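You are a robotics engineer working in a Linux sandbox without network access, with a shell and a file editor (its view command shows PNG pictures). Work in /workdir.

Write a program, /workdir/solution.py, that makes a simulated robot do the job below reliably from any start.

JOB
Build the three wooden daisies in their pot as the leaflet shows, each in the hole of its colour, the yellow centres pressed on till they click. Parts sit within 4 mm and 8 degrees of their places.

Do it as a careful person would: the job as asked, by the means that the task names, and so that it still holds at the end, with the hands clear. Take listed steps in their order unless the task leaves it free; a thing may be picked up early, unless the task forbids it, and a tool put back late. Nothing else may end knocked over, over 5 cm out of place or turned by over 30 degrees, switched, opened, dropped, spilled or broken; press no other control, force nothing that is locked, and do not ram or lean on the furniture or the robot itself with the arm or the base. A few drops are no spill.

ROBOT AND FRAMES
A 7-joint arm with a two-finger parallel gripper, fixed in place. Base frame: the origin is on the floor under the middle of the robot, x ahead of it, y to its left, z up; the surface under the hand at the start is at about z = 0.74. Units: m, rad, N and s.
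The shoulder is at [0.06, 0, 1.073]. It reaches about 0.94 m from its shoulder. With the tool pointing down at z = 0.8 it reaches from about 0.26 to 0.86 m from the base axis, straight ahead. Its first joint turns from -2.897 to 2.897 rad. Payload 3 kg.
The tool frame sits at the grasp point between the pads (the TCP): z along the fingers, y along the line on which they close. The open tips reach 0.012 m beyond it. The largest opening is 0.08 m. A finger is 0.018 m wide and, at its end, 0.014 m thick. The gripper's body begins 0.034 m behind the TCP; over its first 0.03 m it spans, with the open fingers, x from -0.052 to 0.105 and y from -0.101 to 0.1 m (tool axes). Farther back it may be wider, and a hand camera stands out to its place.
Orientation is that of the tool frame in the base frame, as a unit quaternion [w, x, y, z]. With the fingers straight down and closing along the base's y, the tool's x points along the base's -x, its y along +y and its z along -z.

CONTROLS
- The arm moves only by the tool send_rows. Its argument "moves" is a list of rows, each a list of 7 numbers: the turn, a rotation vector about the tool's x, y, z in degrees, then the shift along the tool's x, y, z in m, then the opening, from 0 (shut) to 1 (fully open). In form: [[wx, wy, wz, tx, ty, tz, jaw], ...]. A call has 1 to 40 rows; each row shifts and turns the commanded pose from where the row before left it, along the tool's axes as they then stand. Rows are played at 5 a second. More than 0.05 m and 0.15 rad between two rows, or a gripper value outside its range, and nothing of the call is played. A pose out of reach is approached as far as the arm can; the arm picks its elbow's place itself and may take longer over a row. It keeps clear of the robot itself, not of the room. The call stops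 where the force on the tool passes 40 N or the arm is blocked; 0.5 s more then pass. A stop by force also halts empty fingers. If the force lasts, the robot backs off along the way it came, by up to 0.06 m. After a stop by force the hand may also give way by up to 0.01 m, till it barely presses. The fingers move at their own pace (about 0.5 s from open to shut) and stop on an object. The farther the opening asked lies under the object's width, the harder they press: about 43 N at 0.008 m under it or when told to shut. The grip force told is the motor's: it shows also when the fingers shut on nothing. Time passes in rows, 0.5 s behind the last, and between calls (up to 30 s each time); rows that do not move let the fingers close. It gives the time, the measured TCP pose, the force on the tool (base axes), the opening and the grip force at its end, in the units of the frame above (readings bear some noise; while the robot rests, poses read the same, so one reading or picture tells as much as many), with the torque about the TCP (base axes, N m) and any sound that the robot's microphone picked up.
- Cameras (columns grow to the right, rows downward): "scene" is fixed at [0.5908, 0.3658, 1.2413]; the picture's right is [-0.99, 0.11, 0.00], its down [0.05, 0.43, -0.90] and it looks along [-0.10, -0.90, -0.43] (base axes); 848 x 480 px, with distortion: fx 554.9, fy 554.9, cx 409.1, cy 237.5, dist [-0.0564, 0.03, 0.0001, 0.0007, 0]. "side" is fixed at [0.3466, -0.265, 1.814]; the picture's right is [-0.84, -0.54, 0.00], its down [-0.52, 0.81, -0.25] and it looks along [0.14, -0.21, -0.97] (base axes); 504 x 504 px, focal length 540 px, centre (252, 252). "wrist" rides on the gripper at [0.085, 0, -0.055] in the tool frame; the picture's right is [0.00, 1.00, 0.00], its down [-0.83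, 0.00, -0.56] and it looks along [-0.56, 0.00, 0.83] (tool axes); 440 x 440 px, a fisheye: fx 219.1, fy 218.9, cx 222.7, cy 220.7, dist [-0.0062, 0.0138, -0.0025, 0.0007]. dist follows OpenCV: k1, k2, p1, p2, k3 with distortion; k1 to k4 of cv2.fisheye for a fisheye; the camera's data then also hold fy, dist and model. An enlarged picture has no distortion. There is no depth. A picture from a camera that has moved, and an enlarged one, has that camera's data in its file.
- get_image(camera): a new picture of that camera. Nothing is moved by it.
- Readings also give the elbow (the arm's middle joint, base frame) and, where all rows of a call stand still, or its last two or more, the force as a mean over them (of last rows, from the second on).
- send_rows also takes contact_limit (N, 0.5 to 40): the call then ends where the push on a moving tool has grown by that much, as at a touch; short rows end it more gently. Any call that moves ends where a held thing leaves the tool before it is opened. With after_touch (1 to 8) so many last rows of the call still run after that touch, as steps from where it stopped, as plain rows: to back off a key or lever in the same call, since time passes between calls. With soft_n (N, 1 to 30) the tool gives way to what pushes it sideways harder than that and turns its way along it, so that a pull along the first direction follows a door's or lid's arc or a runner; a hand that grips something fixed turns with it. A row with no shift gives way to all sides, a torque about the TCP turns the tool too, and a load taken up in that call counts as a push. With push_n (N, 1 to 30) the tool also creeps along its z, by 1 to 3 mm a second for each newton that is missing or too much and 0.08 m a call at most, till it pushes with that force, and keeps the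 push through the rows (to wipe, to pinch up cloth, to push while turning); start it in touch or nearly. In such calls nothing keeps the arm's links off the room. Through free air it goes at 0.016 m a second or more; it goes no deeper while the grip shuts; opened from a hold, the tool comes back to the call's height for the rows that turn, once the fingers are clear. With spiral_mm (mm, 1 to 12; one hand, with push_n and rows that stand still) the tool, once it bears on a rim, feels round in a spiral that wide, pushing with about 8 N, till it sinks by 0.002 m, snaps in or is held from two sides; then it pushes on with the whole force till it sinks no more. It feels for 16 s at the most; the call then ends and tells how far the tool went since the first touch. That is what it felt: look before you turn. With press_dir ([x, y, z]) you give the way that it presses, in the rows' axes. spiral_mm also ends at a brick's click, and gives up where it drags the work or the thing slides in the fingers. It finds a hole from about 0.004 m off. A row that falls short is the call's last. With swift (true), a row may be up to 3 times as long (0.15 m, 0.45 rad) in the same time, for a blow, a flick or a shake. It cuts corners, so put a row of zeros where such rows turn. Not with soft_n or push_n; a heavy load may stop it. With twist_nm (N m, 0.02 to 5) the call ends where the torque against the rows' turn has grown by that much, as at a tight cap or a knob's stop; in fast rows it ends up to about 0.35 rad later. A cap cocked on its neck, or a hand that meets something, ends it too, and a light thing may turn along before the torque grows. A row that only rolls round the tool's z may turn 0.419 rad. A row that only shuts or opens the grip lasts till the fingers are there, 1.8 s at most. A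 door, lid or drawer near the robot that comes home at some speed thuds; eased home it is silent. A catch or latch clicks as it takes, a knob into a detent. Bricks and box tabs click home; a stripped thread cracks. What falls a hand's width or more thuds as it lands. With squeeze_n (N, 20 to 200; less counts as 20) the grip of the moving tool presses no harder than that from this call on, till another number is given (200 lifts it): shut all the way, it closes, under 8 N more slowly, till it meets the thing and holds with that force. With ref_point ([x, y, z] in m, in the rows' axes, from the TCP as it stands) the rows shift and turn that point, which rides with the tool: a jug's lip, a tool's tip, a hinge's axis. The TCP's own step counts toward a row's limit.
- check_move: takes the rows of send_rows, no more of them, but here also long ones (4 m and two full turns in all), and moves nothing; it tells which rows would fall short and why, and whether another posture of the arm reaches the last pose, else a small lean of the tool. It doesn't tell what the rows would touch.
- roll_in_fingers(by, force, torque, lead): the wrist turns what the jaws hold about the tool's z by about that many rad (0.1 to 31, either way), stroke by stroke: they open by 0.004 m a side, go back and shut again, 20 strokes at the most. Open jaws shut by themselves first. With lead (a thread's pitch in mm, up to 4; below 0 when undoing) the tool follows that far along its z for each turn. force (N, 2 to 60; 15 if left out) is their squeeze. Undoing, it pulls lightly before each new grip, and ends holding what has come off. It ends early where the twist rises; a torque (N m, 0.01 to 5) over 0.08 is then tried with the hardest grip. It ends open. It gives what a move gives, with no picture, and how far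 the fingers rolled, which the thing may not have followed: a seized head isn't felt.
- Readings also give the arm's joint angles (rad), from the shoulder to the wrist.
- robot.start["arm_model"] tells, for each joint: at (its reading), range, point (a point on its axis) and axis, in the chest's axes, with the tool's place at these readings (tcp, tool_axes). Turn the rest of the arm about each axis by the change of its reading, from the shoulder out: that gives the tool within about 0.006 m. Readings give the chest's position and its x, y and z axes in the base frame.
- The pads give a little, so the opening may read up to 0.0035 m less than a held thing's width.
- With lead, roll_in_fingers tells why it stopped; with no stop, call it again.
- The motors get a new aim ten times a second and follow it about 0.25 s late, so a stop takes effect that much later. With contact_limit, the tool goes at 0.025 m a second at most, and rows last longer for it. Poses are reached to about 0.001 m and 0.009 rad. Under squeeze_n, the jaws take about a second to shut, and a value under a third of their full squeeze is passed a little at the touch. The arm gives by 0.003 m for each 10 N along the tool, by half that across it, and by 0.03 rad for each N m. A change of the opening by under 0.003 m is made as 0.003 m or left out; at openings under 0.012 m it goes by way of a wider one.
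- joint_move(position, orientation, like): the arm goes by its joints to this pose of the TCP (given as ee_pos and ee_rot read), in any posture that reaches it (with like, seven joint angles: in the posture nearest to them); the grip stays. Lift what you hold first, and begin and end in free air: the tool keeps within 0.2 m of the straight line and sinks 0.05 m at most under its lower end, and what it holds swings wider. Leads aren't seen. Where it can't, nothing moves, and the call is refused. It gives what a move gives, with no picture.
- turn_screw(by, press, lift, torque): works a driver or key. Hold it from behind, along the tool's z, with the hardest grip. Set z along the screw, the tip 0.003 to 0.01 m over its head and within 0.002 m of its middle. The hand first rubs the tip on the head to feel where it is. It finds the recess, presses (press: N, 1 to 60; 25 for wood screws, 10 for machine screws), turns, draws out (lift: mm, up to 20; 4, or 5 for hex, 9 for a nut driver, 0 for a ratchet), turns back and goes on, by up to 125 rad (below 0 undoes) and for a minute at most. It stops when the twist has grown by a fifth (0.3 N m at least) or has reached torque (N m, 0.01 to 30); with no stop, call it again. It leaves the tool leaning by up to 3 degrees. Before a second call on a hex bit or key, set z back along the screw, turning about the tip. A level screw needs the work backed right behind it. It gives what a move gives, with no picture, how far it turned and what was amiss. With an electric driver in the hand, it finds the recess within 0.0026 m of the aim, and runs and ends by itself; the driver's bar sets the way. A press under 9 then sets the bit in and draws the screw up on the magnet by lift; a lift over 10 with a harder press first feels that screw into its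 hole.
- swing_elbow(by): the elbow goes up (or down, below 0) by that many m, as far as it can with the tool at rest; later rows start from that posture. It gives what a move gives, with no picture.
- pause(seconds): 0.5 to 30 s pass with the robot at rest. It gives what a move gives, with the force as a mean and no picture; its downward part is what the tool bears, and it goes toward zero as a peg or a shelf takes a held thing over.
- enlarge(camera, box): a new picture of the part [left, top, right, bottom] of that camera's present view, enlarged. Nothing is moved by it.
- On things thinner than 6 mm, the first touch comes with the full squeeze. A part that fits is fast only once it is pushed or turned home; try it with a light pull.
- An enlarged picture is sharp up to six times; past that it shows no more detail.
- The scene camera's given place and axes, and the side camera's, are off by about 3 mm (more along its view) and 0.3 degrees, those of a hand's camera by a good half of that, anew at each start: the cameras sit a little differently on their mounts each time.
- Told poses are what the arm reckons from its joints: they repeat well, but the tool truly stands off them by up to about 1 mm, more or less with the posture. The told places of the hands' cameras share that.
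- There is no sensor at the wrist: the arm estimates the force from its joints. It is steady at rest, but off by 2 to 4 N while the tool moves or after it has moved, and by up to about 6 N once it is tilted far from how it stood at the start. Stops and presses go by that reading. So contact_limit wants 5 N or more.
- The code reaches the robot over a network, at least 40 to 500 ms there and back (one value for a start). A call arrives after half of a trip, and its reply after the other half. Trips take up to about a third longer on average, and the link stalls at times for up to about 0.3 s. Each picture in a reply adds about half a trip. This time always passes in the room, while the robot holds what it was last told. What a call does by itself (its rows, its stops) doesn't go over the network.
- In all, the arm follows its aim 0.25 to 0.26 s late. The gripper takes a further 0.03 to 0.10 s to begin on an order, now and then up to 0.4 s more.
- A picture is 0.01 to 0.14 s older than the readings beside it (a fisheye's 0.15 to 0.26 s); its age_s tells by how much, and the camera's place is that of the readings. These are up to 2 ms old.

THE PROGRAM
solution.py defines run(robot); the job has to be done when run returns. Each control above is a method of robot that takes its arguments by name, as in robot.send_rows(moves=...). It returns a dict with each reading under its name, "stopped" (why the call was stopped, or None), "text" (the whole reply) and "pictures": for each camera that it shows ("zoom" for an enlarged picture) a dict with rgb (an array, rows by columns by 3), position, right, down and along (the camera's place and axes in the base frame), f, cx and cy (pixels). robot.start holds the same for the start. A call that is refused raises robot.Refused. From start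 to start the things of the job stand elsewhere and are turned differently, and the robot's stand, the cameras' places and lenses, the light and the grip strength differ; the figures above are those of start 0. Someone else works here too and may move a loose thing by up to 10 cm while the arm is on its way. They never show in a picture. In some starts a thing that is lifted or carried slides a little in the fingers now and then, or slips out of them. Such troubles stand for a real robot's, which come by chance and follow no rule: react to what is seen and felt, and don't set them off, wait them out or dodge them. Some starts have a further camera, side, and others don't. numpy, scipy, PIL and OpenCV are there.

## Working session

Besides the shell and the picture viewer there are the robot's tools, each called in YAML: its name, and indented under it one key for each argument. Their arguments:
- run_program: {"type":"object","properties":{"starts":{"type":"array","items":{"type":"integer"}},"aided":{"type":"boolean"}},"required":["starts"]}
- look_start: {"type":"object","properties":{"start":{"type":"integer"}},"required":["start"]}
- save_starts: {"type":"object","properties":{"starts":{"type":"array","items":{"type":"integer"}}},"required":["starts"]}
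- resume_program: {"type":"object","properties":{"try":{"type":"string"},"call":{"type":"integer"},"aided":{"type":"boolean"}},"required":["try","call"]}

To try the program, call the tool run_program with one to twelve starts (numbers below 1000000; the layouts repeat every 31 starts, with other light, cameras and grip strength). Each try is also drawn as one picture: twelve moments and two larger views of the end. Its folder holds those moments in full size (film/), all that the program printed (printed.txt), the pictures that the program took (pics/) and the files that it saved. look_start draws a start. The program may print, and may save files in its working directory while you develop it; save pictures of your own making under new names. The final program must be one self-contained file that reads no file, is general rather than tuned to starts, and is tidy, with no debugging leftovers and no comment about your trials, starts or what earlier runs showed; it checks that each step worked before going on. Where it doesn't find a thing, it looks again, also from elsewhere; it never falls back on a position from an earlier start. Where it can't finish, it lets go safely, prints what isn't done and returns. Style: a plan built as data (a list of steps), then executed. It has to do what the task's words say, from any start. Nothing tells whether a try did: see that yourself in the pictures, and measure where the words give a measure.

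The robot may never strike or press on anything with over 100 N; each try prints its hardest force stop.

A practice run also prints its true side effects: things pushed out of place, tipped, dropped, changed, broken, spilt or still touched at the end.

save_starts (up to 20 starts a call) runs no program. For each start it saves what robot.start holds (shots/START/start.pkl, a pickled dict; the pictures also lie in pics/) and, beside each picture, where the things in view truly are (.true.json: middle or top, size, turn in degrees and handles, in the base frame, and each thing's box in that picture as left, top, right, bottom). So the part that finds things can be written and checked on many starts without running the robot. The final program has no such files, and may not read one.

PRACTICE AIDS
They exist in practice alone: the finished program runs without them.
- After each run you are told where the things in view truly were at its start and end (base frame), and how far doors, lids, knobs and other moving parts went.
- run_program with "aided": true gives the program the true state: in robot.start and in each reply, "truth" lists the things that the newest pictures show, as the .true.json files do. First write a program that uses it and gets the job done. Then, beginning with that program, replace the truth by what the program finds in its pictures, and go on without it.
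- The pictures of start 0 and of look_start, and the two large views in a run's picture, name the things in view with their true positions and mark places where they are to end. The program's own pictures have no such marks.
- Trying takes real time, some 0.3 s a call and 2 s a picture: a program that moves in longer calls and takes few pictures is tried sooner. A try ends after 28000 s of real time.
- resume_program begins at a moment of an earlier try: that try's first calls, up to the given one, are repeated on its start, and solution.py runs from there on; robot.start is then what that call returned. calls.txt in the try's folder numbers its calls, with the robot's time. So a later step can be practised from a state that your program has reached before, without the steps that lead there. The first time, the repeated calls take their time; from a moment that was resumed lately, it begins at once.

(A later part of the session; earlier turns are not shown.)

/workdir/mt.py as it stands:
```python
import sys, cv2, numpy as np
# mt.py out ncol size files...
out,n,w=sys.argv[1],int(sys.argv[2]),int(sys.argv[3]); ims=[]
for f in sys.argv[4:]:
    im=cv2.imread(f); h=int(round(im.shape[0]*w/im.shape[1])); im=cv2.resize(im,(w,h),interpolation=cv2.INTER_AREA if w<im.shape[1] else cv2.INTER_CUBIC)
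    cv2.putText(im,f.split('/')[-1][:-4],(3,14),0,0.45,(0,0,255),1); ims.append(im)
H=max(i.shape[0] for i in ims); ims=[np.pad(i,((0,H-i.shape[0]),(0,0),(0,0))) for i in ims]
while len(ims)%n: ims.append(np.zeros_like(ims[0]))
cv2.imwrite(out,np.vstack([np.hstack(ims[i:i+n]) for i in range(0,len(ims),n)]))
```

```bash
cd /workdir && ls runs/012_start4 && cut -c1-230 runs/012_start4/log.txt | grep -n "STEP" && awk '/STEP mount the blue stem/,0' runs/012_start4/log.txt | cut -c1-250
```

```text
calls.txt
film
film.png
fits
log.txt
pics
printed.txt
scene.pkl
solution.py
1:[    0 c0] === STEP survey
61:[   40 c48] === STEP make room
80:[   77 c65] === STEP mount the blue stem of the blue daisy
102:[  110 c88] === STEP mount the pink stem of the pink daisy
124:[  141 c113] === STEP mount the white stem of the white daisy
[   77 c65] === STEP mount the blue stem of the blue daisy
[   80 c65]  choices blue stem [-152.    100.22   54.84] 4 [(np.float64(0.0), 0, False), (np.float64(0.0), 0, False), (np.float64(0.0), 0, False), (np.float64(0.0), 0, False)] 2.8s
[   82 c66]     rows 1 {'squeeze_n': 36} -> [521.6 -72.9 797.4] F [-0.2, -0.7, -0.4] open 0.0196 0.2 q [ 0.09  0.35 -0.21  2.47  0.17  0.36 -0.7 ]  
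[   83 c66]   route to [749.3 220.3 881. ] head 60 tilt -0 roll -0 [2, 38, 0] 0.1s
[   84 c67]     rows 16 {} -> [749.3 219.6 881.1] F [0.5, 0.0, -0.1] open 0.0196 0.1 q [ 0.34  0.75 -0.04  1.45  0.03  0.95 -0.75]  
[   85 c68]   fit#41 look_again blue stem n=1 score 0.50 [749.9 220.3 752.4] lean 0.5 spin -0.0 moved [ 0.54  0.12 -0.59] [ 0.43 -0.2  -0.  ] err [-0.34 -0.01 -0.55] (true yaw -90.0 tilt 0)
[   87 c70]     rows 11 {'contact_limit': 6} -> [750.1 219.5 829.7] F [-0.9, -0.7, 1.2] open 0.0196 0.0 q [ 0.33  0.84 -0.03  1.45  0.03  0.85 -0.76]  
[   88 c72]     rows 2 {'contact_limit': 6} -> [750.  220.1 825.1] F [-0.6, 0.2, 1.7] open 0.0196 0.1 q [ 0.32  0.84 -0.02  1.45  0.04  0.84 -0.76]  
[   89 c73]     rows 1 {'squeeze_n': 36} -> [749.8 219.7 825.6] F [-0.5, -0.1, 1.0] open 0.008 34.5 q [ 0.32  0.84 -0.02  1.45  0.04  0.84 -0.76]  
[   90 c74]     rows 6 {} -> [749.3 219.2 857.3] F [0.4, -0.2, -1.5] open 0.008 34.3 q [ 0.32  0.78 -0.02  1.46  0.03  0.89 -0.76]  
[   91 c75]   fit#42 measure_hold blue stem held n=1 score 0.54 [-0.73 -0.09 73.3 ] moved [-1.44 -0.07  0.15] [-0.14  0.07  0.02] err [ 0.23  0.89 -1.02] (true yaw -90.0 tilt 0)
[   91 c75]   route to [643.5  -1.1 909.5] head 45 tilt 1 roll 0 [2, 25, 0] 0.1s
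[   93 c76]     rows 12 {} -> [643.   -1.7 909.3] F [0.0, 0.7, -1.4] open 0.008 34.2 q [ 0.14  0.32 -0.15  2.1   0.09  0.72 -0.86]  
[   94 c77]   route to [608.   34.2 894.5] head 45 tilt 1 roll 0 [0, 6, 0] 0.0s
[   95 c79]   fit#43 measure_mate POT n=2 score 0.82 [629.6  69.4 805.1] lean 0.0 spin -90.4 moved [ 0.45 -0.56 -0.09] [-0.   -0.   -0.47] 
[   96 c80]   fit#44 measure_hold blue stem held n=1 score 0.60 [-0.88 -0.16 73.78] moved [-0.15 -0.07  0.48] [-0.56  0.26  0.03] err [ 1.08  0.96 -1.52] (true yaw -105.0 tilt 0)
[   97 c81]     rows 4 {'contact_limit': 6} -> [607.3  32.9 881.9] F [-0.5, 0.3, 0.6] open 0.008 34.5 q [ 0.18  0.29 -0.12  2.24  0.09  0.6  -0.79]  
[  104 c85]     rows 10 {'contact_limit': 6} -> [608.1  33.9 854.1] F [-0.1, 0.9, 1.6] open 0.008 34.7 q [ 0.18  0.35 -0.11  2.24  0.11  0.54 -0.8 ]  
[  104 c85] PRINT   reached [-0.72  0.55 -0.75] of 0.0
[  106 c86]     rows 1 {'squeeze_n': 36} -> [608.1  33.9 854. ] F [-0.2, 0.8, 1.6] open 0.016 0.1 q [ 0.18  0.35 -0.11  2.24  0.11  0.54 -0.8 ]  
[  109 c87]     rows 7 {} -> [608.   34.5 908.9] F [-0.4, 0.4, 0.7] open 0.016 0.1 q [ 0.18  0.23 -0.12  2.23  0.07  0.66 -0.78]  
[  110 c88]   fit#45 confirm blue stem n=1 score 0.61 [609.7  35.2 779.4] lean 0.3 spin -90.4 moved [ 0.34  0.25 -1.68] [ 0.08  0.24 -0.  ] err [-0.36 -0.03 -1.56] (true yaw -105.0 tilt 0)
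[  110 c88] === STEP mount the pink stem of the pink daisy
[  113 c88]  choices pink stem [-221.71   99.71   68.97] 4 [(np.float64(0.0), 0, False), (np.float64(0.0), 0, False), (np.float64(0.0), 0, False), (np.float64(0.0), 0, False)] 2.9s
[  114 c89]     rows 1 {'squeeze_n': 36} -> [608.1  34.5 908.8] F [-0.3, 0.4, 0.7] open 0.019 0.0 q [ 0.18  0.23 -0.12  2.23  0.07  0.66 -0.78]  
[  114 c89]   route to [748.7 290.  909.2] head 75 tilt -0 roll -0 [0, 30, 0] 0.0s
[  116 c90]     rows 11 {} -> [749.3 289.9 909.6] F [-0.1, -1.0, -0.3] open 0.019 0.1 q [ 0.38  0.8   0.02  1.29 -0.02  1.05 -0.9 ]  
[  116 c91]   fit#46 look_again pink stem n=1 score 0.52 [751.  289.9 752.8] lean 0.4 spin 0.0 moved [ 2.23 -0.05 -0.37] [ 0.38 -0.04  0.  ] err [ 0.91 -0.5  -0.2 ] (true yaw -90.0 tilt 0)
[  118 c93]     rows 11 {'contact_limit': 6} -> [750.2 289.5 856.1] F [-0.5, 0.7, 1.0] open 0.019 0.0 q [ 0.38  0.88  0.03  1.29 -0.02  0.97 -0.9 ]  
[  120 c98]     rows 1 {'contact_limit': 6} -> [751.4 289.9 854.2] F [-0.1, -0.2, 1.2] open 0.019 0.1 q [ 0.37  0.89  0.03  1.28 -0.02  0.98 -0.91]  
[  121 c99]     rows 1 {'squeeze_n': 36} -> [751.2 290.1 853.5] F [0.0, -0.2, 0.9] open 0.0068 37.5 q [ 0.37  0.89  0.03  1.28 -0.02  0.98 -0.91]  
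[  123 c100]     rows 6 {} -> [751.1 289.6 885. ] F [0.2, -0.6, 0.6] open 0.0068 36.8 q [ 0.37  0.84  0.04  1.28 -0.02  1.02 -0.91]  
[  124 c101]   fit#47 measure_hold pink stem held n=1 score 0.65 [ -0.05   0.59 101.36] moved [-0.96  1.08  0.66] [-0.07  0.81 -0.02] err [-0.22  0.38 -1.04] (true yaw -90.0 tilt 1)
[  124 c101]   route to [566.1 128.9 937.1] head 60 tilt 0 roll -0 [0, 26, 0] 0.0s
[  126 c102]     rows 10 {} -> [566.  129.1 936.7] F [-1.3, -1.0, -0.8] open 0.0068 38.0 q [ 0.28  0.12 -0.03  2.31 -0.    0.71 -0.79]  
[  127 c103]   route to [609.4 103.8 922.5] head 60 tilt 0 roll -0 [0, 6, 0] 0.0s
[  128 c105]   fit#48 measure_mate POT n=2 score 0.72 [629.   70.1 805.5] lean 0.0 spin -90.8 moved [-0.58  0.68  0.34] [-0.   -0.   -0.36] 
[  129 c106]   fit#49 measure_hold pink stem held n=1 score 0.64 [ -0.33   0.65 101.68] moved [-0.27  0.06  0.33] [-0.25  0.05 -0.06] err [ 0.77  0.78 -0.71] (true yaw -106.0 tilt 0)
[  130 c107]     rows 3 {'contact_limit': 6} -> [608.9 104.  910.1] F [0.2, 0.3, 0.3] open 0.0068 37.6 q [ 0.23  0.25 -0.04  2.2   0.03  0.67 -0.87]  
[  136 c110]     rows 10 {'contact_limit': 6} -> [607.9 104.4 881.6] F [-0.4, -0.2, -0.3] open 0.0068 37.3 q [ 0.27  0.31 -0.08  2.21  0.04  0.62 -0.89]  
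[  136 c110] PRINT   reached [-0.24 -0.74 -1.53] of 0.0
[  137 c111]     rows 1 {'squeeze_n': 36} -> [608.  104.3 881.8] F [-0.3, 0.3, 0.2] open 0.0158 0.0 q [ 0.27  0.31 -0.08  2.2   0.04  0.63 -0.88]  
[  140 c112]     rows 7 {} -> [607.2 103.8 935.8] F [-0.2, -0.6, -0.2] open 0.0158 0.0 q [ 0.27  0.2  -0.09  2.18  0.02  0.75 -0.87]  
[  141 c113]   fit#50 confirm pink stem n=1 score 0.51 [609.6 105.2 780.2] lean 0.3 spin -90.8 moved [ 0.11  0.23 -1.28] [0.13 0.31 0.  ] err [-0.55 -0.11 -0.83] (true yaw -105.0 tilt 0)
[  141 c113] === STEP mount the white stem of the white daisy
[  144 c113]  choices white stem [-291.46  100.06   83.93] 4 [(np.float64(0.0), 0, False), (np.float64(0.0), 0, False), (np.float64(0.0), 0, False), (np.float64(0.0), 0, False)] 3.8s
[  146 c114]     rows 1 {'squeeze_n': 36} -> [607.3 103.8 936. ] F [-0.2, -0.6, -0.2] open 0.0189 0.1 q [ 0.27  0.2  -0.09  2.18  0.02  0.75 -0.87]  
[  146 c114]   route to [748.9 359.7 939.1] head 75 tilt 0 roll -0 [0, 30, 0] 0.0s
[  148 c115]     rows 11 {} -> [747.9 359.8 938.2] F [-0.4, -0.9, 0.7] open 0.0189 0.0 q [ 0.45  0.91  0.05  1.02 -0.04  1.22 -0.81]  
[  148 c116]   fit#51 look_again white stem n=1 score 0.60 [749.7 360.1 752.7] lean 0.4 spin -0.0 moved [ 0.45  0.36 -0.4 ] [ 0.39  0.   -0.  ] err [-0.53 -0.46 -0.27] (true yaw -90.0 tilt 0)
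[  150 c118]     rows 11 {'contact_limit': 6} -> [749.3 358.9 887.6] F [0.1, 0.0, 1.1] open 0.0189 0.1 q [ 0.45  0.96  0.05  1.06 -0.04  1.12 -0.81]  
[  151 c119]     rows 2 {'contact_limit': 6} -> [750.  360.  883.2] F [0.3, -0.3, -0.5] open 0.0189 0.0 q [ 0.44  0.97  0.06  1.06 -0.04  1.1  -0.82]  
[  152 c120]     rows 1 {'squeeze_n': 36} -> [749.5 359.6 883.4] F [0.5, 0.4, -0.7] open 0.0068 37.7 q [ 0.45  0.96  0.06  1.06 -0.04  1.1  -0.82]  
[  153 c121]     rows 6 {} -> [749.4 359.9 915.8] F [-0.4, -0.3, -1.4] open 0.0068 38.0 q [ 0.44  0.93  0.06  1.05 -0.04  1.16 -0.81]  
[  154 c122]   fit#52 measure_hold white stem held n=1 score 0.69 [ -5.81   0.08 129.79] moved [-7.17  0.08 -0.87] [ 2.65 -0.61 -0.03] err [0.34 1.77 0.89] (true yaw -90.0 tilt 0)
[  154 c122]   route to [625.6  94.5 966.3] head 59 tilt -2 roll -0 [0, 30, 0] 0.0s
[  156 c123]     rows 11 {} -> [623.9  94.8 966.1] F [-1.4, -0.2, 0.3] open 0.0068 37.6 q [ 0.26  0.21 -0.09  2.08 -0.01  0.88 -0.85]  
[  157 c124]   route to [668.6  69.1 951.4] head 59 tilt -2 roll -0 [0, 6, 0] 0.0s
[  158 c126]   fit#53 measure_mate POT n=2 score 0.80 [629.5  70.6 805.5] lean 0.0 spin -90.7 moved [0.46 0.49 0.04] [ 0.   -0.    0.01] 
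[  159 c127]   fit#54 measure_hold white stem held n=1 score 0.65 [ -7.32  -0.03 129.89] moved [-1.51 -0.1   0.09] [ 0.41 -0.16 -0.02] err [1.43 3.07 0.63] (true yaw -106.0 tilt 3)
[  160 c128]     rows 4 {'contact_limit': 6} -> [668.5  69.3 939. ] F [0.0, -1.2, 1.0] open 0.0068 37.1 q [ 0.22  0.36 -0.1   1.93  0.    0.88 -0.92]  
[  165 c133]     rows 10 {'contact_limit': 6} -> [669.8  69.  935.4] F [-0.5, 0.3, 1.4] open 0.0068 37.2 q [ 0.22  0.37 -0.1   1.93  0.    0.87 -0.92] stopped in row 4: the force on the tool changed by as much as was asked; the commanded pose now lie
[  165 c133] PRINT   reached [-0.25  0.58 23.82] of 0.0
[  165 c133] PRINT mount the white stem of the white daisy: the white stem did not go in
[  166 c134]     rows 4 {} -> [669.5  68.6 965.5] F [0.5, -0.4, -0.8] open 0.0068 38.2 q [ 0.22  0.33 -0.1   1.91 -0.01  0.94 -0.92]  
[  166 c134]   route to [625.8  94.6 966.5] head 60 tilt -3 roll -0 [0, 6, 0] 0.0s
[  168 c136]   route to [668.8  69.2 951.6] head 60 tilt -3 roll -0 [0, 6, 0] 0.0s
[  169 c138]   fit#55 measure_mate POT n=2 score 0.00 [629.5  70.6 805.5] lean 0.0 spin -90.7 moved [0. 0. 0.] [0. 0. 0.] 
[  169 c138] PRINT mount the white stem of the white daisy: the hole does not show
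[  171 c139]     rows 4 {} -> [668.2  69.4 981.4] F [0.0, -0.4, -0.7] open 0.0068 37.9 q [ 0.21  0.3  -0.1   1.91 -0.02  0.96 -0.9 ]  
[  171 c139]   route to [625.8  94.6 966.5] head 60 tilt -3 roll -0 [0, 6, 0] 0.0s
[  172 c141]   route to [668.8  69.2 951.6] head 60 tilt -3 roll -0 [0, 6, 0] 0.0s
[  174 c143]   fit#56 measure_mate POT n=2 score 0.00 [629.5  70.6 805.5] lean 0.0 spin -90.7 moved [0. 0. 0.] [0. 0. 0.] 
[  174 c143] PRINT mount the white stem of the white daisy: the hole does not show
[  175 c144]     rows 4 {} -> [668.2  69.3 981.4] F [0.4, -0.9, -1.2] open 0.0068 37.8 q [ 0.21  0.3  -0.09  1.91 -0.02  0.96 -0.9 ]  
[  175 c144]   route to [625.8  94.6 966.5] head 60 tilt -3 roll -0 [0, 6, 0] 0.0s
[  177 c146]   route to [668.8  69.2 951.6] head 60 tilt -3 roll -0 [0, 6, 0] 0.0s
[  178 c148]   fit#57 measure_mate POT n=2 score 0.00 [629.5  70.6 805.5] lean 0.0 spin -90.7 moved [0. 0. 0.] [0. 0. 0.] 
[  178 c148] PRINT mount the white stem of the white daisy: the hole does not show
[  179 c149]     rows 4 {} -> [668.1  69.2 981.5] F [-1.0, -0.1, -1.2] open 0.0068 38.1 q [ 0.2   0.3  -0.08  1.91 -0.02  0.96 -0.9 ]  
[  179 c149]   route to [625.8  94.6 966.5] head 60 tilt -3 roll -0 [0, 6, 0] 0.0s
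[  181 c151]   route to [668.8  69.2 951.6] head 60 tilt -3 roll -0 [0, 6, 0] 0.0s
[  183 c153]   fit#58 measure_mate POT n=2 score 0.00 [629.5  70.6 805.5] lean 0.0 spin -90.7 moved [0. 0. 0.] [0. 0. 0.] 
[  183 c153] PRINT mount the white stem of the white daisy: the hole does not show
[  184 c154]     rows 4 {} -> [667.9  69.3 981.2] F [0.4, -0.5, 0.0] open 0.0068 38.0 q [ 0.19  0.3  -0.07  1.91 -0.03  0.96 -0.9 ]  
[  184 c154]   route to [625.8  94.6 966.5] head 60 tilt -3 roll -0 [0, 6, 0] 0.0s
[  186 c156]   route to [668.8  69.2 951.6] head 60 tilt -3 roll -0 [0, 6, 0] 0.0s
[  188 c158]   fit#59 measure_mate POT n=2 score 0.00 [629.5  70.6 805.5] lean 0.0 spin -90.7 moved [0. 0. 0.] [0. 0. 0.] 
[  188 c158] PRINT mount the white stem of the white daisy: the hole does not show
[  189 c159]     rows 4 {} -> [668.   69.6 981.6] F [-0.4, -0.4, -0.2] open 0.0068 38.1 q [ 0.18  0.3  -0.07  1.91 -0.03  0.96 -0.9 ]  
[  189 c159] PRINT Not done: mount the white stem of the white daisy; mount the leaf sleeve of the blue daisy; mount the leaf sleeve of the pink daisy; mount the leaf sleeve of the white daisy; mount the large blue bloom of the blue daisy; mount the 
```

```bash
cd /workdir && R=runs/012_start4/fits; python3 mt.py pics/a.png 3 520 $R/052.jpg $R/054.jpg $R/047.jpg $R/049.jpg $R/051.jpg $R/042.jpg; python3 mt.py pics/b.png 1 1000 $R/053.jpg $R/055.jpg
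```

```text
(no output)
```

View /workdir/pics/a.png

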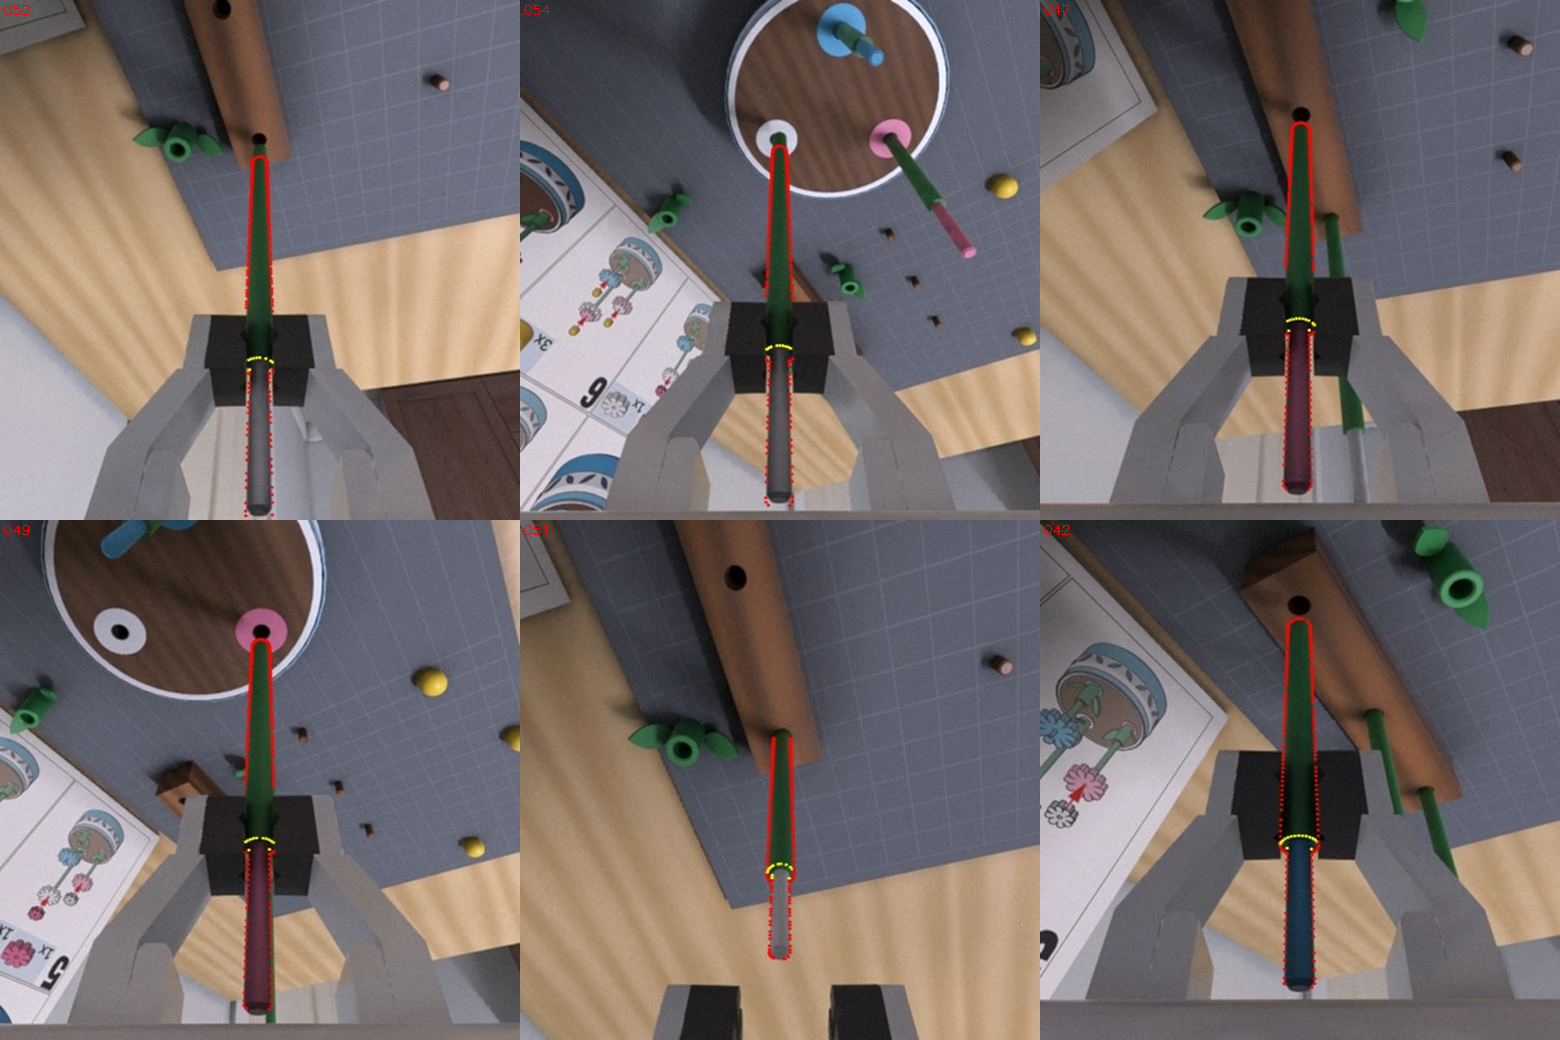

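View /workdir/pics/b.png

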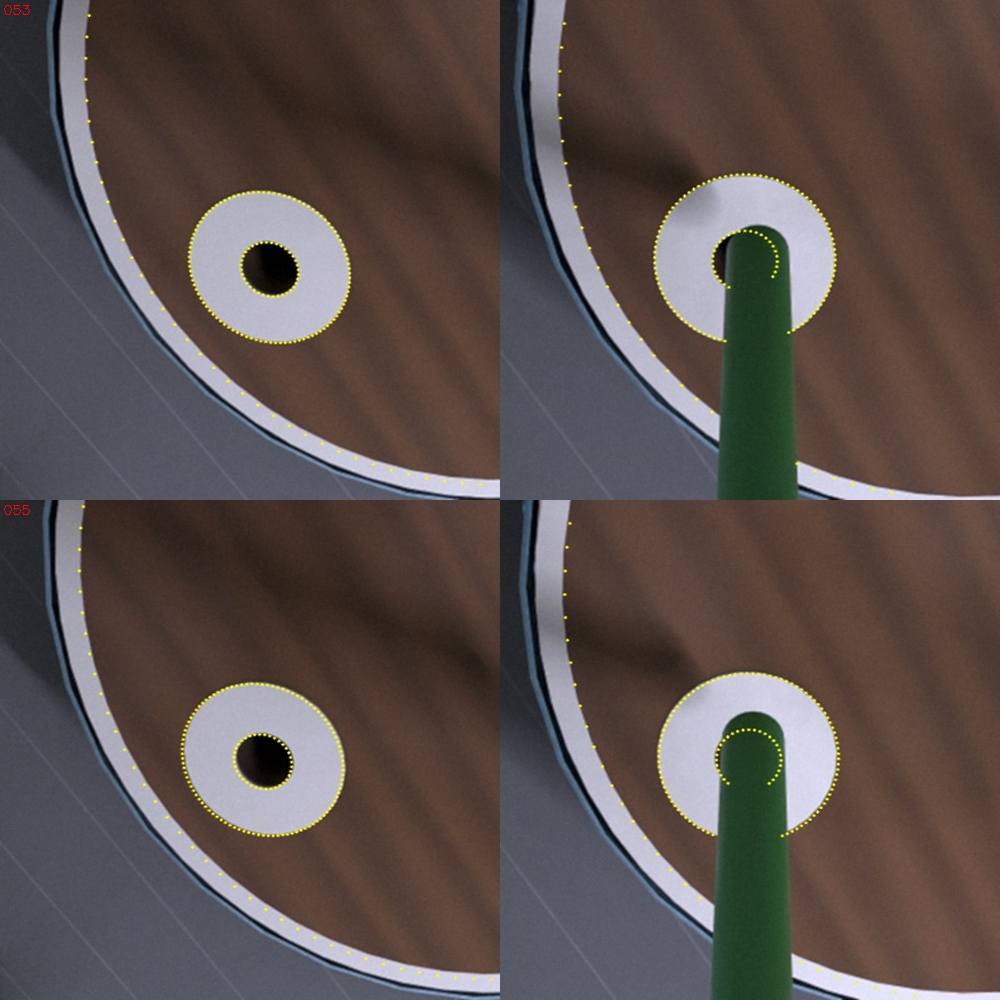

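```bash
cd /workdir && ls runs/012_start4/pics | sed -n '1,12p;150,170p'; ls runs/012_start4/pics | wc -l; du -sh runs/012_start4/pics runs; cat runs/012_start4/pics/$(ls runs/012_start4/pics | grep json | tail -1); df -h /workdir | tail -1; sed -n 120,130p runs/012_start4/calls.txt | cut -c1-200; cat runs/012_start4/printed.txt | cut -c1-300; cat dev/vis.py | head -40
```

```text
000_scene.json
000_scene.png
000_side.json
000_side.png
000_wrist.json
000_wrist.png
002_wrist.json
002_wrist.png
003_zoom.json
003_zoom.png
005_zoom.json
005_zoom.png
172_zoom.png
174_zoom.json
174_zoom.png
178_zoom.json
178_zoom.png
180_zoom.json
180_zoom.png
156
21M	runs/012_start4/pics
231M	runs
{"position": [0.6261, -0.0013, 1.011], "right": [-0.861, 0.5086, -0.0047], "down": [0.4323, 0.7367, 0.5202], "along": [0.268, 0.4458, -0.8541], "f": 1360.4, "cx": 217.8, "cy": 438.2, "age_s": 0.196}/dev/vda        252G  1.9G   80G   3% /
120 129.0 s send_rows
121 130.8 s send_rows
122 130.8 s enlarge
123 133.8 s send_rows
124 133.8 s enlarge
125 135.0 s send_rows
126 135.1 s enlarge
127 135.2 s enlarge
128 136.6 s send_rows
129 137.4 s send_rows
130 138.1 s send_rows
mount the white stem of the white daisy: the white stem did not go in
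mount the white stem of the white daisy: the hole does not show
mount the white stem of the white daisy: the hole does not show
mount the white stem of the white daisy: the hole does not show
mount the white stem of the white daisy: the hole does not show
mount the white stem of the white daisy: the hole does not show
Not done: mount the white stem of the white daisy; mount the leaf sleeve of the blue daisy; mount the leaf sleeve of the pink daisy; mount the leaf sleeve of the white daisy; mount the large blue bloom of the blue daisy; mount the large pink bloom of the pink daisy; mount the large white bloom of th
import pickle,sys,time,os
np.set_printoptions(precision=4,suppress=True,linewidth=170)
def overlay(shape,T,view,screens=(),held=False,scale=1,im=None):
    if im is None: im=cv2.resize(np.clip(view.rgb,0,255).astype(np.uint8)[:,:,::-1],None,fx=scale,fy=scale,interpolation=cv2.INTER_CUBIC)
    W=view.tool@T if held else T
    ch,outer=outline(shape,W,view,screens,300)
    for (u,v),o in zip(view.project(apply(W,shape.edges[ch,0])),outer):
        cv2.circle(im,(int(((u+.5)*scale-.5)*16),int(((v+.5)*scale-.5)*16)),12*scale,(0,0,255) if o else (0,255,255),-1,cv2.LINE_AA,4)
    return im
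def tile(ims,n,w=None):
    if w: ims=[cv2.resize(i,(w,int(i.shape[0]*w/i.shape[1])),interpolation=cv2.INTER_AREA) for i in ims]
    H=max(i.shape[0] for i in ims);W=max(i.shape[1] for i in ims); ims=[np.pad(i,((0,H-i.shape[0]),(0,W-i.shape[1]),(0,0))) for i in ims]
    while len(ims)%n: ims.append(np.zeros_like(ims[0]))
    return np.vstack([np.hstack(ims[i:i+n]) for i in range(0,len(ims),n)])
def ps(T): return f"{np.round(T[:3,3]*1000,2)} lean {lean_of(T)/DEG:.1f} spin {spin_of(T)/DEG:.1f}"
```

```bash
cd /workdir && awk '/STEP mount the blue stem/{exit} {print}' runs/012_start4/log.txt | cut -c1-220
```

```text
[    0 c0] === STEP survey
[    1 c1]     rows 1 {'squeeze_n': 36} -> [ 392.1  120.4 1048.4] F [0.0, 0.0, 0.0] open 0.0801 0.1 q [ 0.41 -0.59 -0.07  2.7  -0.04  1.03  0.38]  
[    2 c3]   fit#1 find_pot POT n=1 score 0.78 [629.5  70.3 808.4] lean 0.0 spin -89.9 moved [-2.19  1.46  3.41] [-0.   -0.   -0.28] 
[    2 c3]   route to [ 616.5  -71.6 1054.3] head -7 tilt -15 roll 0 [0, 30, 0] 0.0s
[    4 c4]     rows 11 {} -> [ 616.2  -72.5 1054. ] F [-1.5, -0.1, 0.8] open 0.0801 0.0 q [ 0.2   0.22 -0.35  1.8   0.07  1.4  -0.05]  
[    5 c6]   fit#2 measure_mount OPEN_FINGERTIPS n=2 score 0.73 [ 616.3  -72.2 1058.6] lean 165.0 spin -6.3 moved [0.35 0.09 4.71] [ 0.  0. -0.] 
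[    6 c8]   route to [ 617.3  126.2 1054.3] head 13 tilt -15 roll 0 [0, 20, 0] 0.0s
[    7 c9]     rows 8 {} -> [ 617.4  125.9 1054.4] F [-0.2, -1.7, -0.2] open 0.0801 0.0 q [ 0.38  0.25 -0.17  1.75  0.04  1.41 -0.02]  
[    9 c14]   route to [ 624.5  337.6 1054.3] head 31 tilt -15 roll -0 [0, 22, 0] 0.0s
[   10 c15]     rows 9 {} -> [ 624.9  337.7 1054.5] F [-0.4, -1.0, 1.3] open 0.0801 0.0 q [ 0.58  0.55 -0.06  1.29  0.02  1.56 -0.01]  
[   12 c20]   fit#3 survey POT n=3 score 0.66 [629.2  70.  805.2] lean 0.0 spin -89.9 moved [-0.32 -0.36 -3.21] [-0.  0.  0.] 
[   13 c20]   fit#4 survey BOARD n=3 score 0.55 [649.2  68.2 749.2] lean 0.0 spin -90.0 moved [ 0.04 -1.84 -0.  ] [ 0.   -0.   -0.03] 
[   13 c20]   fit#5 find_stems blue stem n=2 score 0.30 [749.4 360.  753.2] lean 0.5 spin -0.0 moved [ 0.4   1.7  -0.02] [ 0.06  0.48 -0.  ] err [ -0.22 139.91   0.18] (true yaw -90.0 tilt 0)
[   13 c20]   fit#6 find_stems pink stem n=2 score 0.36 [750.4 360.2 753.2] lean 1.5 spin 0.0 moved [1.46 1.92 0.03] [-0.4   1.46  0.  ] err [ 2.07 70.64  0.21] (true yaw -90.0 tilt 0)
[   13 c20]   fit#7 find_stems white stem n=2 score 0.55 [749.2 359.7 753.1] lean 0.2 spin -0.0 moved [ 0.29  1.46 -0.07] [-0.   -0.17 -0.  ] err [-0.99 -0.27  0.13] (true yaw -90.0 tilt 0)
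[   13 c20]   fit#8 find_stems blue stem n=2 score 0.37 [749.1 289.9 753.2] lean 0.4 spin -0.0 moved [ 0.06  1.61 -0.  ] [-0.11 -0.36 -0.  ] err [-1.25 69.97  0.2 ] (true yaw -90.0 tilt 0)
[   13 c20]   fit#9 find_stems pink stem n=2 score 0.50 [748.8 289.9 753.2] lean 0.1 spin -0.0 moved [-0.21  1.66 -0.03] [-0.04 -0.07 -0.  ] err [-1.27 -0.03  0.17] (true yaw -90.0 tilt 0)
[   13 c20]   fit#10 find_stems white stem n=2 score 0.35 [748.9 289.8 753.2] lean 0.3 spin 0.0 moved [-0.12  1.51 -0.  ] [-0.23 -0.14  0.01] err [ -1.3  -69.91   0.2 ] (true yaw -90.0 tilt 0)
[   13 c20]   fit#11 find_stems blue stem n=2 score 0.54 [749.4 220.2 753. ] lean 0.1 spin 0.0 moved [ 0.31  1.94 -0.16] [-0.06 -0.1   0.  ] err [-0.7   0.26  0.04] (true yaw -90.0 tilt 0)
[   13 c20]   fit#12 find_stems pink stem n=2 score 0.26 [749.2 220.2 753.2] lean 0.2 spin 0.0 moved [ 0.11  1.97 -0.02] [-0.03  0.19  0.  ] err [ -0.6  -69.73   0.18] (true yaw -90.0 tilt 0)
[   13 c20]   fit#13 find_stems white stem n=2 score 0.24 [749.1 220.2 753.2] lean 0.3 spin -0.0 moved [ 0.03  1.94 -0.03] [-0.06  0.27 -0.  ] err [  -0.51 -139.71    0.17] (true yaw -90.0 tilt 0)
[   14 c20]   route to [ 576.8  340.3 1013.3] head 33 tilt -15 roll -0 [0, 7, 0] 0.0s
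[   15 c21]     rows 4 {} -> [ 576.6  340.1 1013.3] F [0.3, 0.6, 1.2] open 0.0801 0.0 q [ 0.61  0.43 -0.04  1.59  0.01  1.39 -0.  ]  
[   19 c29]   route to [ 619.    62.5 1013.3] head 6 tilt -15 roll 0 [0, 29, 0] 0.0s
[   20 c30]     rows 11 {} -> [ 618.9   61.5 1013.1] F [-1.2, -0.1, 0.1] open 0.0801 0.0 q [ 0.32  0.25 -0.23  1.85  0.05  1.3  -0.04]  
[   25 c40]   route to [ 641.2 -186.4 1013.3] head -18 tilt -15 roll 0 [0, 25, 0] 0.0s
[   27 c41]     rows 10 {} -> [ 640.7 -187.1 1013.1] F [-1.3, -0.1, 0.8] open 0.0801 0.1 q [ 0.06  0.43 -0.44  1.63  0.17  1.39 -0.12]  
[   31 c48]   fit#14 refit large blue bloom n=3 score 0.60 [758.6  14.3 749.2] lean 0.1 spin 35.5 moved [ 0.07 -0.17  0.25] [0.16 0.2  0.26] err [-1.4   0.25  0.15] (true yaw -37.0 tilt 0)
[   31 c48]   fit#15 refit large blue bloom n=3 score 0.60 [758.6  14.2 749.1] lean 0.0 spin 35.5 moved [ 0.02 -0.01 -0.05] [ 0.    0.   -0.01] err [-1.39  0.25  0.15] (true yaw -37.0 tilt 0)
[   31 c48] identify blue 3 at [ 57.31 112.16   8.  ] area 3056 len 67 -> large blue bloom 0.4s
[   31 c48]   fit#16 refit large pink bloom n=2 score 0.63 [ 655.1 -300.5  749. ] lean 0.4 spin 24.7 moved [ 0.08 -0.02 -0.11] [ 0.03 -0.36  0.05] err [-0.89  0.5   0.01] (true yaw -119.0 tilt 0)
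[   31 c48]   fit#17 refit large pink bloom n=2 score 0.63 [ 655.1 -300.5  749.1] lean 0.0 spin 24.7 moved [-0.02 -0.04 -0.11] [ 0.   -0.   -0.03] err [-0.91  0.5   0.09] (true yaw -119.0 tilt 0)
[   31 c48] identify pink 2 at [372.22   6.54   8.  ] area 2930 len 64 -> large pink bloom 0.3s
[   32 c48]   fit#18 refit large white bloom n=2 score 0.69 [ 752.9 -176.4  748.9] lean 0.1 spin -5.7 moved [-0.03  0.01  0.01] [-0.03  0.02 -0.05] err [-1.12  0.56 -0.07] (true yaw 138.0 tilt 0)
[   32 c48]   fit#19 refit large white bloom n=2 score 0.69 [ 752.8 -176.4  749. ] lean 0.0 spin -5.7 moved [-0.03 -0.02 -0.2 ] [ 0.    0.   -0.02] err [-1.16  0.56  0.  ] (true yaw 138.0 tilt 0)
[   32 c48] identify white 2 at [250.06 107.34   8.  ] area 1748 len 49 -> large white bloom 0.5s
[   32 c48]   fit#20 refit small pink bloom n=2 score 0.60 [ 634.  -174.8  755.1] lean 0.4 spin 0.0 moved [-0.03 -0.02  0.02] [-0.22  0.13  0.02] err [-1.    0.24  0.14] (true yaw -90.0 tilt 0)
[   32 c48]   fit#21 refit small pink bloom n=2 score 0.60 [ 634.  -174.8  755.2] lean 0.0 spin -0.1 moved [ 0.01  0.01 -0.05] [-0.   -0.   -0.07] err [-0.96  0.24  0.15] (true yaw -90.0 tilt 0)
[   32 c48] identify pink 2 at [246.04 -14.91   8.  ] area 1469 len 46 -> small pink bloom 0.5s
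[   35 c48]   fit#22 refit leaf sleeve n=3 score 0.47 [787.7  95.1 749.1] lean 0.4 spin -168.0 moved [-0.18 -0.34 -0.01] [-0.06 -0.12 -0.04] err [-1.41  0.13  0.13] (true yaw 12.0 tilt 0)
[   35 c48]   fit#23 refit leaf sleeve n=3 score 0.46 [787.5  95.1 749.2] lean 0.0 spin -167.9 moved [-0.17 -0.04 -0.04] [0.   0.   0.06] err [-1.5   0.11  0.16] (true yaw 12.0 tilt 0)
[   35 c48] identify green 3 at [-23.05 139.67   8.  ] area 824 len 37 -> leaf sleeve 2.5s
[   37 c48]   fit#24 refit leaf sleeve n=2 score 0.44 [692.9 243.3 748.6] lean 0.8 spin 98.2 moved [-0.   -0.05  0.01] [ 0.03  0.19 -0.16] err [-1.1   0.16 -0.4 ] (true yaw -82.0 tilt 0)
[   38 c48]   fit#25 refit leaf sleeve n=2 score 0.43 [692.9 243.  748.8] lean 0.0 spin 98.0 moved [-0.03 -0.31 -0.45] [-0.   -0.   -0.22] err [-1.13  0.03 -0.25] (true yaw -82.0 tilt 0)
[   38 c48] identify green 2 at [-170.87   47.75    8.  ] area 1055 len 57 -> leaf sleeve 2.9s
[   38 c48]   fit#26 refit small white bloom n=2 score 0.72 [633.9 -89.7 755.5] lean 0.9 spin -0.0 moved [-0.   -0.01  0.01] [-0.12 -0.02 -0.03] err [-1.1   0.25  0.52] (true yaw -90.0 tilt 0)
[   38 c48]   fit#27 refit small white bloom n=2 score 0.72 [633.9 -89.8 755.5] lean 0.0 spin 0.1 moved [-0.01 -0.11  0.26] [0.   0.   0.06] err [-1.11  0.2   0.46] (true yaw -90.0 tilt 0)
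[   38 c48] identify white 2 at [161.49 -14.7    8.  ] area 938 len 36 -> small white bloom 0.5s
[   38 c48]   fit#28 refit leaf sleeve n=1 score 0.64 [799.6 353.1 747.2] lean 0.8 spin 156.3 moved [ 0.29  0.07 -0.33] [-0.05 -0.   -0.01] err [ 0.46  0.19 -1.77] (true yaw -24.0 tilt 0)
[   38 c48]   fit#29 refit leaf sleeve n=1 score 0.62 [797.8 353.  749.1] lean 0.0 spin 156.6 moved [-1.83 -0.11 -0.1 ] [0.  0.  0.3] err [-1.25 -0.04  0.1 ] (true yaw -24.0 tilt 0)
[   38 c48] identify green 1 at [-283.34  153.72    8.  ] area 655 len 46 -> leaf sleeve 0.3s
[   39 c48]   fit#30 refit yellow centre n=2 score 0.52 [496.5 305.4 748.4] lean 8.3 spin 13.1 moved [0.05 0.   0.02] [-0.06 -0.92  1.64] err [-1.52 -0.23 -0.22] (true yaw -154.0 tilt 0)
[   39 c48]   fit#31 refit yellow centre n=2 score 0.55 [496.2 305.6 748.9] lean 0.0 spin 14.3 moved [-0.3   0.15 -0.3 ] [-0.  -0.   1.2] err [-0.79 -0.41  0.4 ] (true yaw -154.0 tilt 0)
[   39 c48] identify yellow 2 at [-236.39 -152.75    8.  ] area 241 len 17 -> yellow centre 0.5s
[   39 c48]   fit#32 refit yellow centre n=2 score 0.55 [539.3 219.  749.1] lean 7.6 spin 7.3 moved [-0.05 -0.11 -0.04] [-1.05  0.69  2.19] err [-0.68 -0.03  0.52] (true yaw -90.0 tilt 0)
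[   39 c48]   fit#33 refit yellow centre n=2 score 0.52 [539.3 219.7 749. ] lean 0.0 spin 6.5 moved [ 0.01  0.72 -0.19] [-0.    0.   -0.86] err [-0.68 -0.29  0.51] (true yaw -90.0 tilt 0)
[   40 c48] identify yellow 2 at [-151.24 -110.06    8.  ] area 245 len 18 -> yellow centre 0.6s
[   40 c48]   fit#34 refit yellow centre n=1 score 0.68 [560.3 434.7 750.4] lean 7.9 spin 6.7 moved [-0.02 -0.08  0.26] [ 0.33 -0.15  0.92] err [-1.26 -1.12  1.78] (true yaw -84.0 tilt 0)
[   40 c48]   fit#35 refit yellow centre n=1 score 0.62 [560.1 434.6 749.1] lean 0.0 spin 6.4 moved [-0.24 -0.09 -0.07] [-0.   -0.   -0.29] err [-0.92 -0.35  0.63] (true yaw -84.0 tilt 0)
[   40 c48] identify yellow 1 at [-364.45  -89.37    8.  ] area 236 len 17 -> yellow centre 0.3s
[   40 c48] === STEP make room
[   43 c48]  choices large blue bloom [ 54.02 109.37   6.95] 11 [(np.float64(4.4), -15, True), (np.float64(4.4), -15, True), (np.float64(4.5), -22, True), (np.float64(4.5), -7, True)] 2.0s
[   49 c49]     rows 1 {'squeeze_n': 36} -> [ 640.8 -186.9 1013.2] F [-1.6, 0.0, 0.7] open 0.0615 0.0 q [ 0.06  0.43 -0.44  1.63  0.17  1.39 -0.11]  
[   49 c49]   route to [760.3  14.2 795.3] head -1 tilt -15 roll 0 [0, 32, 0] 0.0s
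[   51 c50]     rows 12 {} -> [760.   13.2 794.5] F [-0.4, -0.3, 0.4] open 0.0615 0.1 q [ 0.16  1.01 -0.22  1.2   0.2   1.22 -0.07]  
[   52 c51]   fit#36 refit large blue bloom n=1 score 0.77 [759.   14.3 747.9] lean 0.1 spin 35.5 moved [ 0.34  0.09 -1.24] [0.06 0.05 0.06] err [-1.04  0.33 -1.09] (true yaw -37.0 tilt 0)
[   52 c51]   fit#37 refit large blue bloom n=1 score 0.76 [758.8  14.3 748.2] lean 0.0 spin 35.5 moved [-0.13 -0.   -1.05] [ 0.  0. -0.] err [-1.17  0.33 -0.85] (true yaw -37.0 tilt 0)
[   53 c53]     rows 6 {'contact_limit': 6} -> [761.   14.3 768.9] F [-1.4, 0.3, 0.3] open 0.0615 0.0 q [ 0.16  1.06 -0.21  1.18  0.21  1.19 -0.06]  
[   56 c57]     rows 1 {'contact_limit': 6} -> [760.   13.9 764.1] F [-1.5, -0.5, 0.2] open 0.0615 0.0 q [ 0.16  1.07 -0.21  1.18  0.21  1.19 -0.07]  
[   58 c58]     rows 1 {'squeeze_n': 36} -> [760.4  14.3 764.3] F [-1.2, -0.5, 0.5] open 0.0507 33.8 q [ 0.15  1.06 -0.21  1.18  0.21  1.18 -0.07]  
[   61 c59]     rows 6 {} -> [759.9  14.7 796.5] F [0.2, -1.3, -0.9] open 0.0507 33.8 q [ 0.16  1.   -0.21  1.21  0.2   1.21 -0.07]  
[   61 c60]   fit#38 measure_hold large blue bloom held n=1 score 0.67 [-3.98 -0.08 15.42] moved [-1.37 -0.03 -0.59] [0.02 0.15 0.13] err [-0.28 -0.45 -0.33] (true yaw -36.0 tilt 0)
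[   62 c60]   route to [521.1 -73.4 786.8] head 24 tilt -2 roll 0 [6, 26, 7] 0.1s
[   68 c61]     rows 17 {} -> [520.5 -74.5 787.3] F [-0.1, 0.2, 0.9] open 0.0507 34.1 q [ 0.08  0.38 -0.2   2.47  0.19  0.34 -0.72]  
[   71 c62]     rows 6 {'contact_limit': 6} -> [521.4 -73.5 766.5] F [0.2, -0.1, 0.0] open 0.0507 33.7 q [ 0.06  0.44 -0.17  2.45  0.22  0.3  -0.73]  
[   72 c63]     rows 1 {'squeeze_n': 36} -> [521.5 -73.5 766.6] F [0.2, -0.1, 0.1] open 0.0597 0.0 q [ 0.06  0.44 -0.17  2.45  0.22  0.3  -0.73]  
[   73 c64]     rows 4 {} -> [521.6 -72.8 797.5] F [-0.3, -0.7, -0.4] open 0.0597 0.1 q [ 0.09  0.35 -0.21  2.47  0.17  0.36 -0.7 ]  
[   74 c65]   fit#39 refit large blue bloom n=1 score 0.70 [524.9 -71.8 749.3] lean 0.1 spin 60.0 moved [0.35 0.22 0.13] [-0.06  0.04  0.19] err [-0.07  0.18  0.33] (true yaw -12.0 tilt 0)
[   74 c65]   fit#40 refit large blue bloom n=1 score 0.70 [524.9 -71.8 749.3] lean 0.0 spin 60.1 moved [0.01 0.02 0.11] [-0.    0.    0.03] err [-0.06  0.19  0.31] (true yaw -12.0 tilt 0)
```

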